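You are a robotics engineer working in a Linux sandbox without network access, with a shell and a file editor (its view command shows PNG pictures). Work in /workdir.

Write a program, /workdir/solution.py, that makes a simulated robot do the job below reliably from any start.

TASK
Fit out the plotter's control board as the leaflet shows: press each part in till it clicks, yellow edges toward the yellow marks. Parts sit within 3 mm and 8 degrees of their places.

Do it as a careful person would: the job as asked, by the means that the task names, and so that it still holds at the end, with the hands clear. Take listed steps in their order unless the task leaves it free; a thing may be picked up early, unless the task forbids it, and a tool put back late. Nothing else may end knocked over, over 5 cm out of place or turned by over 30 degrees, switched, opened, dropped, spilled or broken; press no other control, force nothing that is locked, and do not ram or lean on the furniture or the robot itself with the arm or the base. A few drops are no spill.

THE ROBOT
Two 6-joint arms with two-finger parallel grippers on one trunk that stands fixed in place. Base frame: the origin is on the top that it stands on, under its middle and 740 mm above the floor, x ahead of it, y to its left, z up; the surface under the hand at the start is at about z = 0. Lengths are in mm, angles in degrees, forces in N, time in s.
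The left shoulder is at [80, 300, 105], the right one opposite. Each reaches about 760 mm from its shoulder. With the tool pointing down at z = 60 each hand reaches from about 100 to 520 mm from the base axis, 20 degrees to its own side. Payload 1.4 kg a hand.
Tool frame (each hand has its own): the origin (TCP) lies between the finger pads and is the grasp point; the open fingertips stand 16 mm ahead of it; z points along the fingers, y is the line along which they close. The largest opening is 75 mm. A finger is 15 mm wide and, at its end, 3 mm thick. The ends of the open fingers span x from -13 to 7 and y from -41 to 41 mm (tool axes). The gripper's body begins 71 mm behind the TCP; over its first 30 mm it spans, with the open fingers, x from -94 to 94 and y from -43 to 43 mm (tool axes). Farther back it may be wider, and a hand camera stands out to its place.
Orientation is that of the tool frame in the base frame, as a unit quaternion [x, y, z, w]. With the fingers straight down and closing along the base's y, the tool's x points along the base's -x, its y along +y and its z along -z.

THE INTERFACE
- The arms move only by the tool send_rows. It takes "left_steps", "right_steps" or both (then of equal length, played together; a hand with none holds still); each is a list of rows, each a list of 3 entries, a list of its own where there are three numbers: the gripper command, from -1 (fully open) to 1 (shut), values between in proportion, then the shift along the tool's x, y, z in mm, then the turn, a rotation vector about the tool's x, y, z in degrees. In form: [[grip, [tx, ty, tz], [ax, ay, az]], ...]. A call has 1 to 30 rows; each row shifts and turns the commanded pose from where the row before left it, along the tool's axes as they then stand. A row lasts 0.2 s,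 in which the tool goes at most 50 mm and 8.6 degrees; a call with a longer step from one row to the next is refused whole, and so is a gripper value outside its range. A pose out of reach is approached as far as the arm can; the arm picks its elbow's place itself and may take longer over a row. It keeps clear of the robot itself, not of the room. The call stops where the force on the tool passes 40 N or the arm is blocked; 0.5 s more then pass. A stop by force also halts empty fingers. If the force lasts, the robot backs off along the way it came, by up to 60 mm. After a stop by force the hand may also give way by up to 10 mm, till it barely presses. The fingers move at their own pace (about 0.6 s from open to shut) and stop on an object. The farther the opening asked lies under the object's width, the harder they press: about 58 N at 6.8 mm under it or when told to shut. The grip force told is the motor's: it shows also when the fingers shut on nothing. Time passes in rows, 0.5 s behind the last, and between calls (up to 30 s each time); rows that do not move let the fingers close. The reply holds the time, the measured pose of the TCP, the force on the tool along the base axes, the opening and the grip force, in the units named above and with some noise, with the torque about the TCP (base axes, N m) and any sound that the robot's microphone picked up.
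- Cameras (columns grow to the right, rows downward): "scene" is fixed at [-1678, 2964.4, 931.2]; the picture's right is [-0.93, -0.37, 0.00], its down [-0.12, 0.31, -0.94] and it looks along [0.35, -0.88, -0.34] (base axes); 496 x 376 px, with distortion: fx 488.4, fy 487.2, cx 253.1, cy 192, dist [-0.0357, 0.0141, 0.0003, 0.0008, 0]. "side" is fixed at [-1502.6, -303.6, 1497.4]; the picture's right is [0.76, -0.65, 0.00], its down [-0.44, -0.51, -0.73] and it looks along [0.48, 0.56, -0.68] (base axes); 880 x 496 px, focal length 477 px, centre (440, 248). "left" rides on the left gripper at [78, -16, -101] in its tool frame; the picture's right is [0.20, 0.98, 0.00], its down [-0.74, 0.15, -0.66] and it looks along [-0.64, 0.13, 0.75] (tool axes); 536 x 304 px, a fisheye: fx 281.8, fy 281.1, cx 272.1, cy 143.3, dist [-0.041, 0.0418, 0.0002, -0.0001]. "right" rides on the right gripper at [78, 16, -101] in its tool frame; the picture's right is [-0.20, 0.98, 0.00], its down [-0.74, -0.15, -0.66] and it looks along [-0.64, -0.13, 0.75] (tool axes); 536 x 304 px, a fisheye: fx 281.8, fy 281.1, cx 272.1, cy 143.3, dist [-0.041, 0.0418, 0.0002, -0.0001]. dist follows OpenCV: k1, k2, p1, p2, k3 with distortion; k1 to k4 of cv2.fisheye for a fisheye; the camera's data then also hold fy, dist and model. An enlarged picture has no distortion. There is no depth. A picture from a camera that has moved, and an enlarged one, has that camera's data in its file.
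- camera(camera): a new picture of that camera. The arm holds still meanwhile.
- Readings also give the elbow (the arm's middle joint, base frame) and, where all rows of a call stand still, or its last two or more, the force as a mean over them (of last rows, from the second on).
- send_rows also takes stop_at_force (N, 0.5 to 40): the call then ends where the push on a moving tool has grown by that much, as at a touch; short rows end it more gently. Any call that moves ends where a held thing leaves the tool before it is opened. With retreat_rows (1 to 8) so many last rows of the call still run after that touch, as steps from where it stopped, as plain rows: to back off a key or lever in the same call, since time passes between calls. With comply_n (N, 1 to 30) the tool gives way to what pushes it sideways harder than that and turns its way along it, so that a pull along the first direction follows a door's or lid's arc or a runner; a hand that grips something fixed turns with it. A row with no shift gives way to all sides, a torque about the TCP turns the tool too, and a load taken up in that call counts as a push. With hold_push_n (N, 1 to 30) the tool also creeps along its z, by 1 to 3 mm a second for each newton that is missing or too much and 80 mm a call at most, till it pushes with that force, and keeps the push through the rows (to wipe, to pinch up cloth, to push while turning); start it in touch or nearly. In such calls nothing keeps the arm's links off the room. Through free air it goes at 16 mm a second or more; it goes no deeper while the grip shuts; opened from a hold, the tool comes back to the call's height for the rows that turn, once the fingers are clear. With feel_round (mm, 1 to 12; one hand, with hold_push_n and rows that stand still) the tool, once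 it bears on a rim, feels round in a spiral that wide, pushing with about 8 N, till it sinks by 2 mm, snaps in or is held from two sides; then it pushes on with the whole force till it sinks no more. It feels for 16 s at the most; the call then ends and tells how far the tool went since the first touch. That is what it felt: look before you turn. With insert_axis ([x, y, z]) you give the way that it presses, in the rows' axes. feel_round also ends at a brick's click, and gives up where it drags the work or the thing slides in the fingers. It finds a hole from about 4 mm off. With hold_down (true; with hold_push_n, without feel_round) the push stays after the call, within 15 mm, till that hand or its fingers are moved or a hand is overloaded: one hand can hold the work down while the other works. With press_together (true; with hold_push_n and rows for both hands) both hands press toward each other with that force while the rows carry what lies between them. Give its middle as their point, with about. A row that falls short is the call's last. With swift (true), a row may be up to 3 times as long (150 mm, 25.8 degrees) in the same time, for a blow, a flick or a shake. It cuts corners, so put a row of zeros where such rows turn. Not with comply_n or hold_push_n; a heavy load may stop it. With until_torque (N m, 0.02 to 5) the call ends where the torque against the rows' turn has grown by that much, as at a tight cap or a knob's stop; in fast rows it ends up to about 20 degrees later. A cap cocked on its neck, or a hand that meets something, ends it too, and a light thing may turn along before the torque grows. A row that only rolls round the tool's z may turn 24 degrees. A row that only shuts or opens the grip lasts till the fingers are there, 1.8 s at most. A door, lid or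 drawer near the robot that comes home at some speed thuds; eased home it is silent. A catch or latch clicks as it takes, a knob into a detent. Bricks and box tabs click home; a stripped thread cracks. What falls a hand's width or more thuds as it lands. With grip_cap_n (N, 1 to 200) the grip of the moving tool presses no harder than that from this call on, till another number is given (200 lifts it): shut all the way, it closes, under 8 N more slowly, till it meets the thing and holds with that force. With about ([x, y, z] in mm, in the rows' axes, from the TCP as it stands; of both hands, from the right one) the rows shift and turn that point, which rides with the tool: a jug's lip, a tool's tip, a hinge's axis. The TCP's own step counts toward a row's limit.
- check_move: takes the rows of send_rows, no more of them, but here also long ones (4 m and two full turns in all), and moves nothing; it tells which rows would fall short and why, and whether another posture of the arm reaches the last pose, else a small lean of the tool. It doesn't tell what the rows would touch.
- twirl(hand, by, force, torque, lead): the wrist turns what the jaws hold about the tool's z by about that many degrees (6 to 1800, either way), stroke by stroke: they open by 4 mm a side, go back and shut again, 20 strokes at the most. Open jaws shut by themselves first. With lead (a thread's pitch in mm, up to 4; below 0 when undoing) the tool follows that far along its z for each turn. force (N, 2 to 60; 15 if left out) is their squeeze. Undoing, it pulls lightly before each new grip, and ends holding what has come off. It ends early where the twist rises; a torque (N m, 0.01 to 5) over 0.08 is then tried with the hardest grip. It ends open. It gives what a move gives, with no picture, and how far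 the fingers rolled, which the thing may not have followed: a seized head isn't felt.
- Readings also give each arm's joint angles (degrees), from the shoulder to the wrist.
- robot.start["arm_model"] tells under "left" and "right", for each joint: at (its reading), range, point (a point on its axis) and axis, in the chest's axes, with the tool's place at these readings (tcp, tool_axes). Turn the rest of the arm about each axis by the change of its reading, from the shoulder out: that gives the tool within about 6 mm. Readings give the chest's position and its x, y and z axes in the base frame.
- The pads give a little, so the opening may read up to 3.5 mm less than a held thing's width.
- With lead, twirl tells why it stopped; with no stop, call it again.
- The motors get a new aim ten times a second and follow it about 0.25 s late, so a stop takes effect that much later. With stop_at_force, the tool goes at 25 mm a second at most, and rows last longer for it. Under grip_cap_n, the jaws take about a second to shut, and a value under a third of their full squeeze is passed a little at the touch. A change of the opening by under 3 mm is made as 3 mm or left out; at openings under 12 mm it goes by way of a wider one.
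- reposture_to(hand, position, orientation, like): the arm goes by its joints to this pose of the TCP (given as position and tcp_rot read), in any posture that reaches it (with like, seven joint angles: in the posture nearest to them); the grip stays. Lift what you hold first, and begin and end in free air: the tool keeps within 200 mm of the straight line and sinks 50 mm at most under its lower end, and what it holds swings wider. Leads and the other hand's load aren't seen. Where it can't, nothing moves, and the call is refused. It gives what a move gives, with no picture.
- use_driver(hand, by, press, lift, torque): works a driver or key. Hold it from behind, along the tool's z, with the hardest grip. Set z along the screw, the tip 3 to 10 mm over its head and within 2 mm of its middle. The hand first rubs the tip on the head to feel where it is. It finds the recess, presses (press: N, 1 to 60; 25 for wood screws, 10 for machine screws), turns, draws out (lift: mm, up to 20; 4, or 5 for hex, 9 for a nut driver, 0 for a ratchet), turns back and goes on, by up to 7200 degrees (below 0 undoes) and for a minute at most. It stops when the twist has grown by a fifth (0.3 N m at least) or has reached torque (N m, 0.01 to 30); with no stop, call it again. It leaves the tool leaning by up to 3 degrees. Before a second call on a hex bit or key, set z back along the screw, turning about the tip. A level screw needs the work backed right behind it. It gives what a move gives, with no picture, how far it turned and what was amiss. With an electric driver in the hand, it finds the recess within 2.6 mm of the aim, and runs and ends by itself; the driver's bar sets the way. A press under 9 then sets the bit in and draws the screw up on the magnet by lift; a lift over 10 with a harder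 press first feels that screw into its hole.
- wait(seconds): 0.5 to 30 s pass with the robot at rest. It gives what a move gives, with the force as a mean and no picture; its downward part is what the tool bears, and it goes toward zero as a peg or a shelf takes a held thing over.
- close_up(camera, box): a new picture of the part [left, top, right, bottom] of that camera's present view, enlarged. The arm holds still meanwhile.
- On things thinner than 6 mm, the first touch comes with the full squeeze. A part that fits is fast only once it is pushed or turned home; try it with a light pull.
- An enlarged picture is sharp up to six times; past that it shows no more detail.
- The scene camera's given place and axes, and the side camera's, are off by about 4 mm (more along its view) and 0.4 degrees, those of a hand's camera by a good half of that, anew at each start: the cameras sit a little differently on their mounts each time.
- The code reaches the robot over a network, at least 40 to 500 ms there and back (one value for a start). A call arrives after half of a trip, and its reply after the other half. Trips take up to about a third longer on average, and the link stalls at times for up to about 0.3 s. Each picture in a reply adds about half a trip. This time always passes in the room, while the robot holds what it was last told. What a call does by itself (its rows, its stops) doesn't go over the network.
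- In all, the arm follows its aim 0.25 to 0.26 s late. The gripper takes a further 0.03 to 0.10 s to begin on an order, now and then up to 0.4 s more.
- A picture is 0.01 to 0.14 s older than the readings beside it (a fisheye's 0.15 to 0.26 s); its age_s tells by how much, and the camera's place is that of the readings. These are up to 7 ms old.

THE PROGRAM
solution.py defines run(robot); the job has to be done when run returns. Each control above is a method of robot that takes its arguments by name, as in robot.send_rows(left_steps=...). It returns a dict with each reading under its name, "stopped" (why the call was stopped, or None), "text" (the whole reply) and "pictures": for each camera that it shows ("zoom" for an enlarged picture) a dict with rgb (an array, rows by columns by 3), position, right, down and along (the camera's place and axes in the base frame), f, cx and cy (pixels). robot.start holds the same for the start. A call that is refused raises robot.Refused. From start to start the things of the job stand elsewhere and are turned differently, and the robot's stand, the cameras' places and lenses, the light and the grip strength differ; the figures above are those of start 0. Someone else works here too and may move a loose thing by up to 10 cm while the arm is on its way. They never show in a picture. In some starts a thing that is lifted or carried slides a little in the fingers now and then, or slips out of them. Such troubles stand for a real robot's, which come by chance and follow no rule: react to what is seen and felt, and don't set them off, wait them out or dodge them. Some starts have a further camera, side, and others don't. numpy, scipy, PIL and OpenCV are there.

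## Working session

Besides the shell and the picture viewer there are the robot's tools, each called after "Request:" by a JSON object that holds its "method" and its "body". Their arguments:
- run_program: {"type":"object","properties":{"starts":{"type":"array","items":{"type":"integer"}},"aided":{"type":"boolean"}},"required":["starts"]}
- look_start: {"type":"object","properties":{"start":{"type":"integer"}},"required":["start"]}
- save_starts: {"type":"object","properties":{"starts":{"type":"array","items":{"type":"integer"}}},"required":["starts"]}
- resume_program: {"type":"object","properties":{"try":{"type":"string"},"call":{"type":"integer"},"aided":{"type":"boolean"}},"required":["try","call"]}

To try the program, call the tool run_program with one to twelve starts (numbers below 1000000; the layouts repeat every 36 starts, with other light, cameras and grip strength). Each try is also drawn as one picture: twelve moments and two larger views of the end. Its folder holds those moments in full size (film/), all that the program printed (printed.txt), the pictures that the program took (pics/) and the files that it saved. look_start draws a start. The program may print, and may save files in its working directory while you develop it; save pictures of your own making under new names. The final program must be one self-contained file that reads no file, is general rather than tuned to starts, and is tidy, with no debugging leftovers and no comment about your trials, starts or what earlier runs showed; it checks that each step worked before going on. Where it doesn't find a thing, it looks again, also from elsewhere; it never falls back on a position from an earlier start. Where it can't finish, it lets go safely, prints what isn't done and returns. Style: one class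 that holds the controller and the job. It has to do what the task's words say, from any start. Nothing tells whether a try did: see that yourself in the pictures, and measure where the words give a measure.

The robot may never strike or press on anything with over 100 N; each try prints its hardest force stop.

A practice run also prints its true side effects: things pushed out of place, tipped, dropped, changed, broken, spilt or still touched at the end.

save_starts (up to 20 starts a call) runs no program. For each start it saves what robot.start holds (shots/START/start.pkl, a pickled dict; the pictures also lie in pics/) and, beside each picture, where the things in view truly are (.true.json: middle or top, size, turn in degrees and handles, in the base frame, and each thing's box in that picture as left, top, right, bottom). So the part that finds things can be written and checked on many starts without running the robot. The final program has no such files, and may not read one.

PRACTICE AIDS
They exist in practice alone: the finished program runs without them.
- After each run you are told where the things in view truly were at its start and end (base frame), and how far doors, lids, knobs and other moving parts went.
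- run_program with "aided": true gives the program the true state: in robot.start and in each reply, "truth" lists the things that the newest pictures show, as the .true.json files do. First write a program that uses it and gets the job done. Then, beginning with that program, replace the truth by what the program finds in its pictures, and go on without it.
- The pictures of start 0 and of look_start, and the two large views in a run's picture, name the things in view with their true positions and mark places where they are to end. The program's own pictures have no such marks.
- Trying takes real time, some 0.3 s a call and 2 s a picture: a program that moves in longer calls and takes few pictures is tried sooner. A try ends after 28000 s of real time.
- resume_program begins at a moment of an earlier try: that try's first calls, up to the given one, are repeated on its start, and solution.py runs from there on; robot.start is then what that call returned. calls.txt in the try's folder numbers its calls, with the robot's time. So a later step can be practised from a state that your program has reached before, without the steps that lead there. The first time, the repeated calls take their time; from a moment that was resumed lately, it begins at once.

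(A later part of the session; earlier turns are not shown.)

View /tmp/a.png

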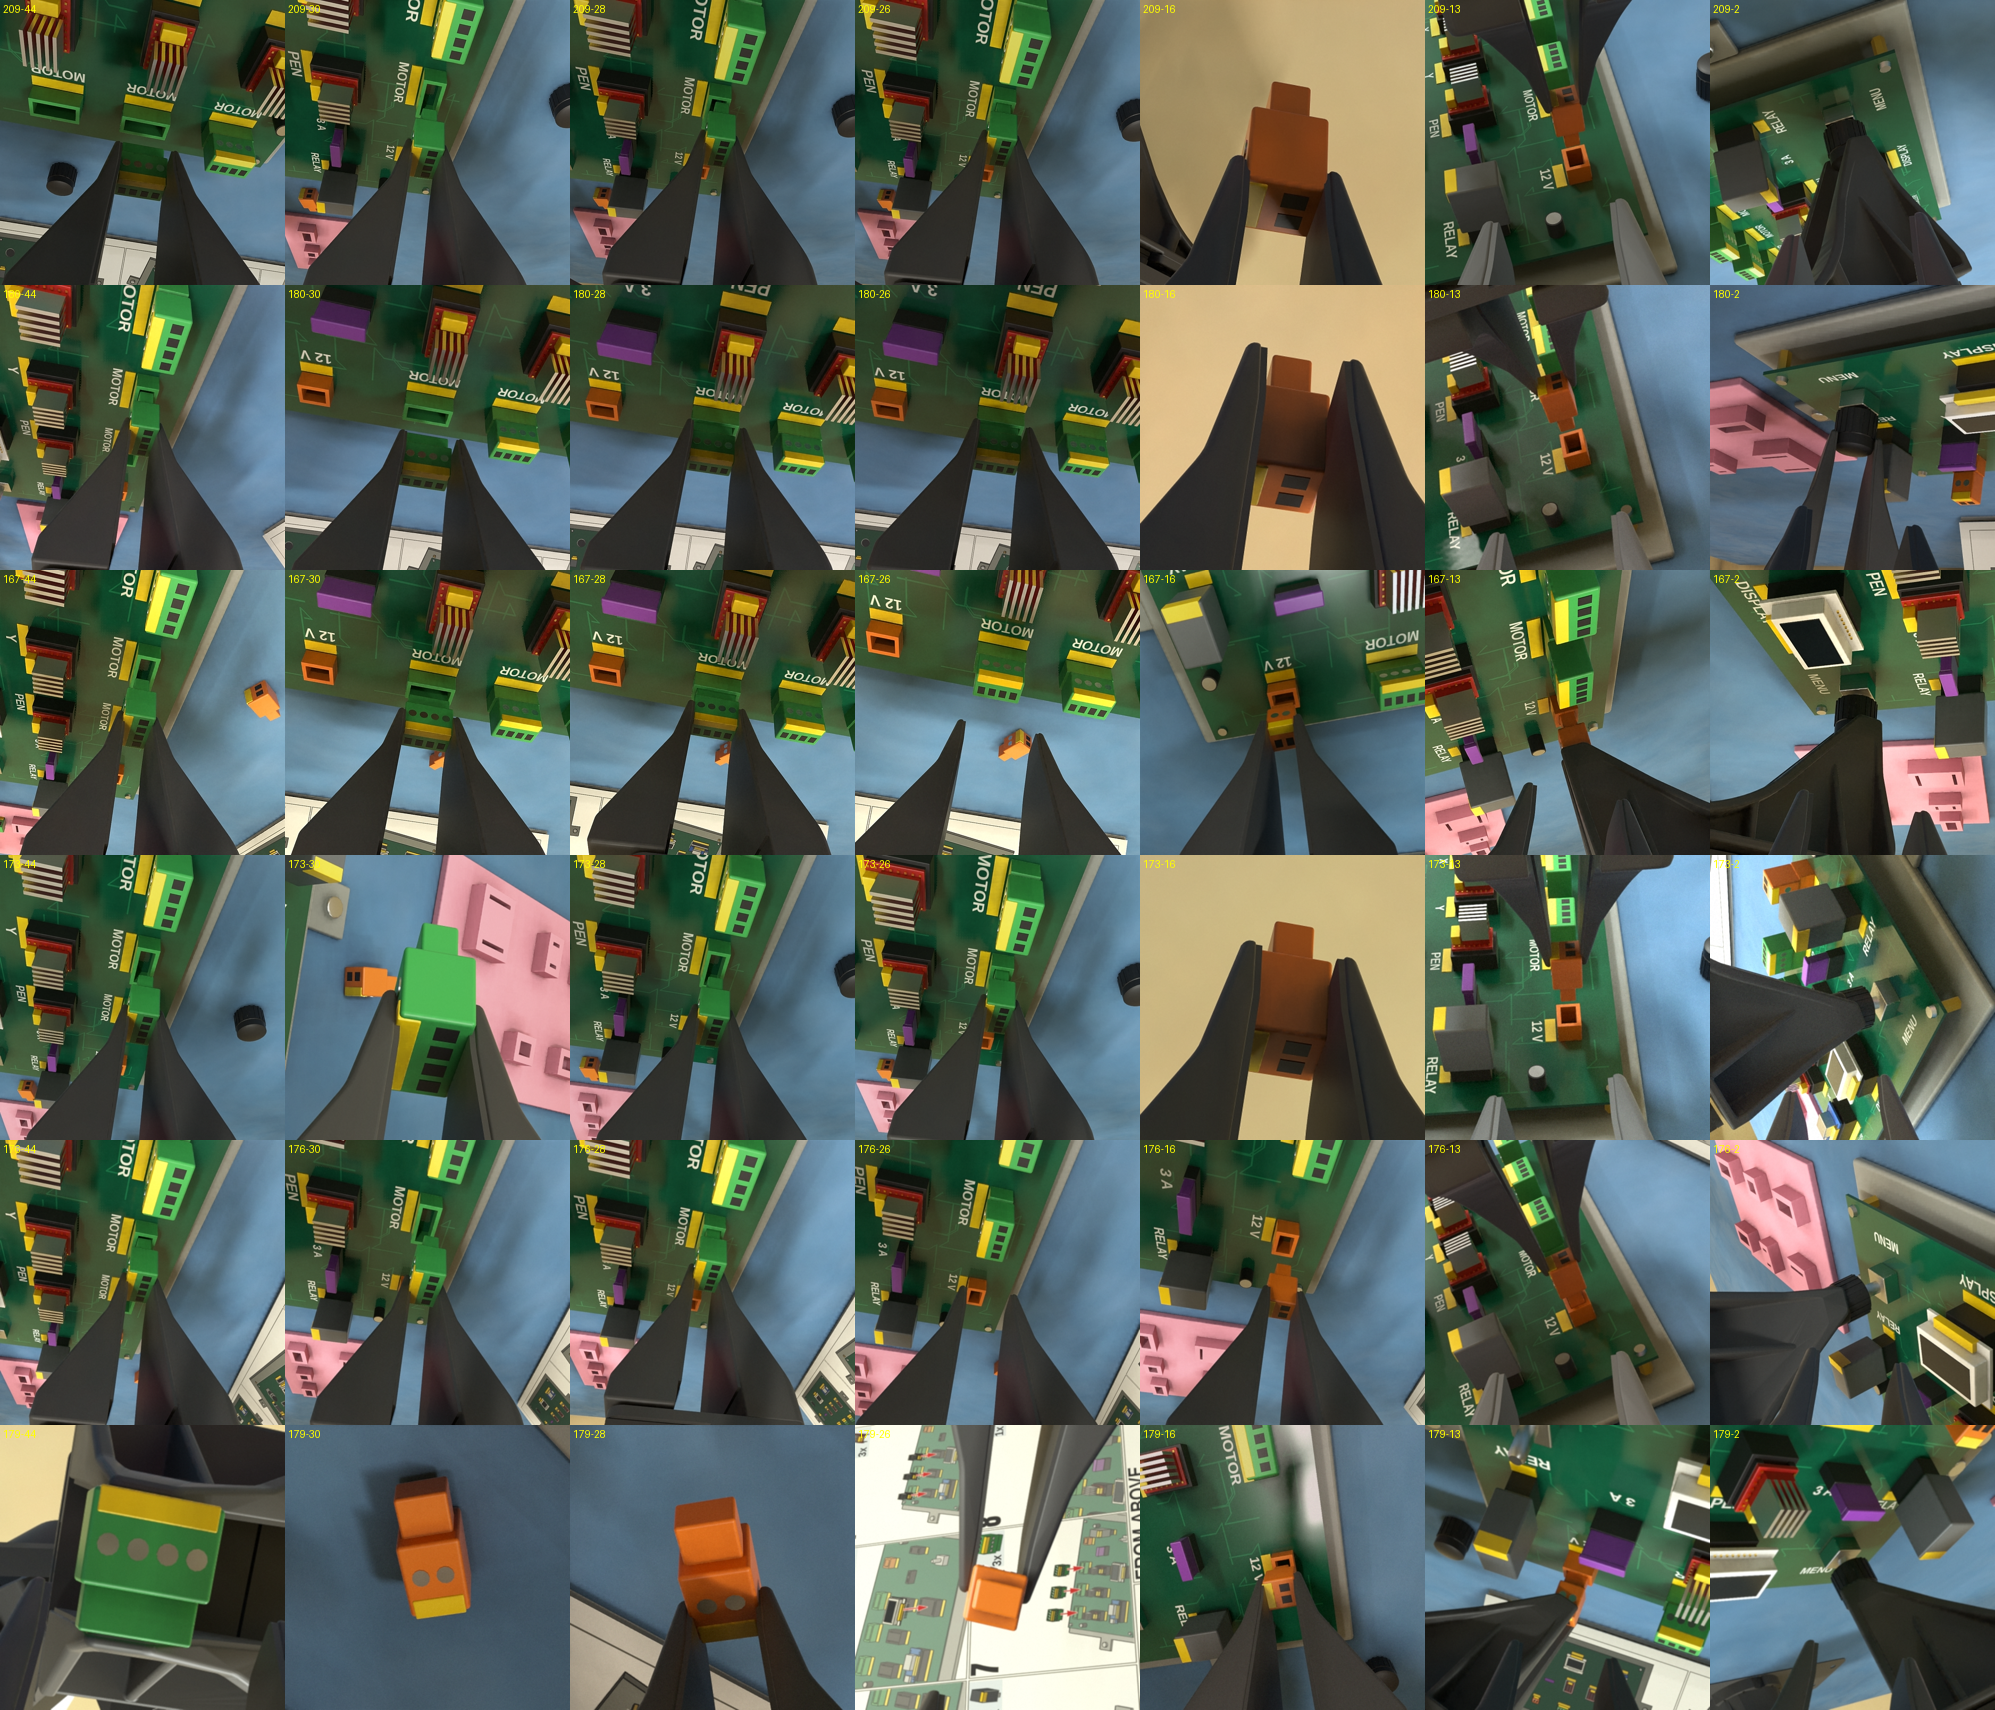

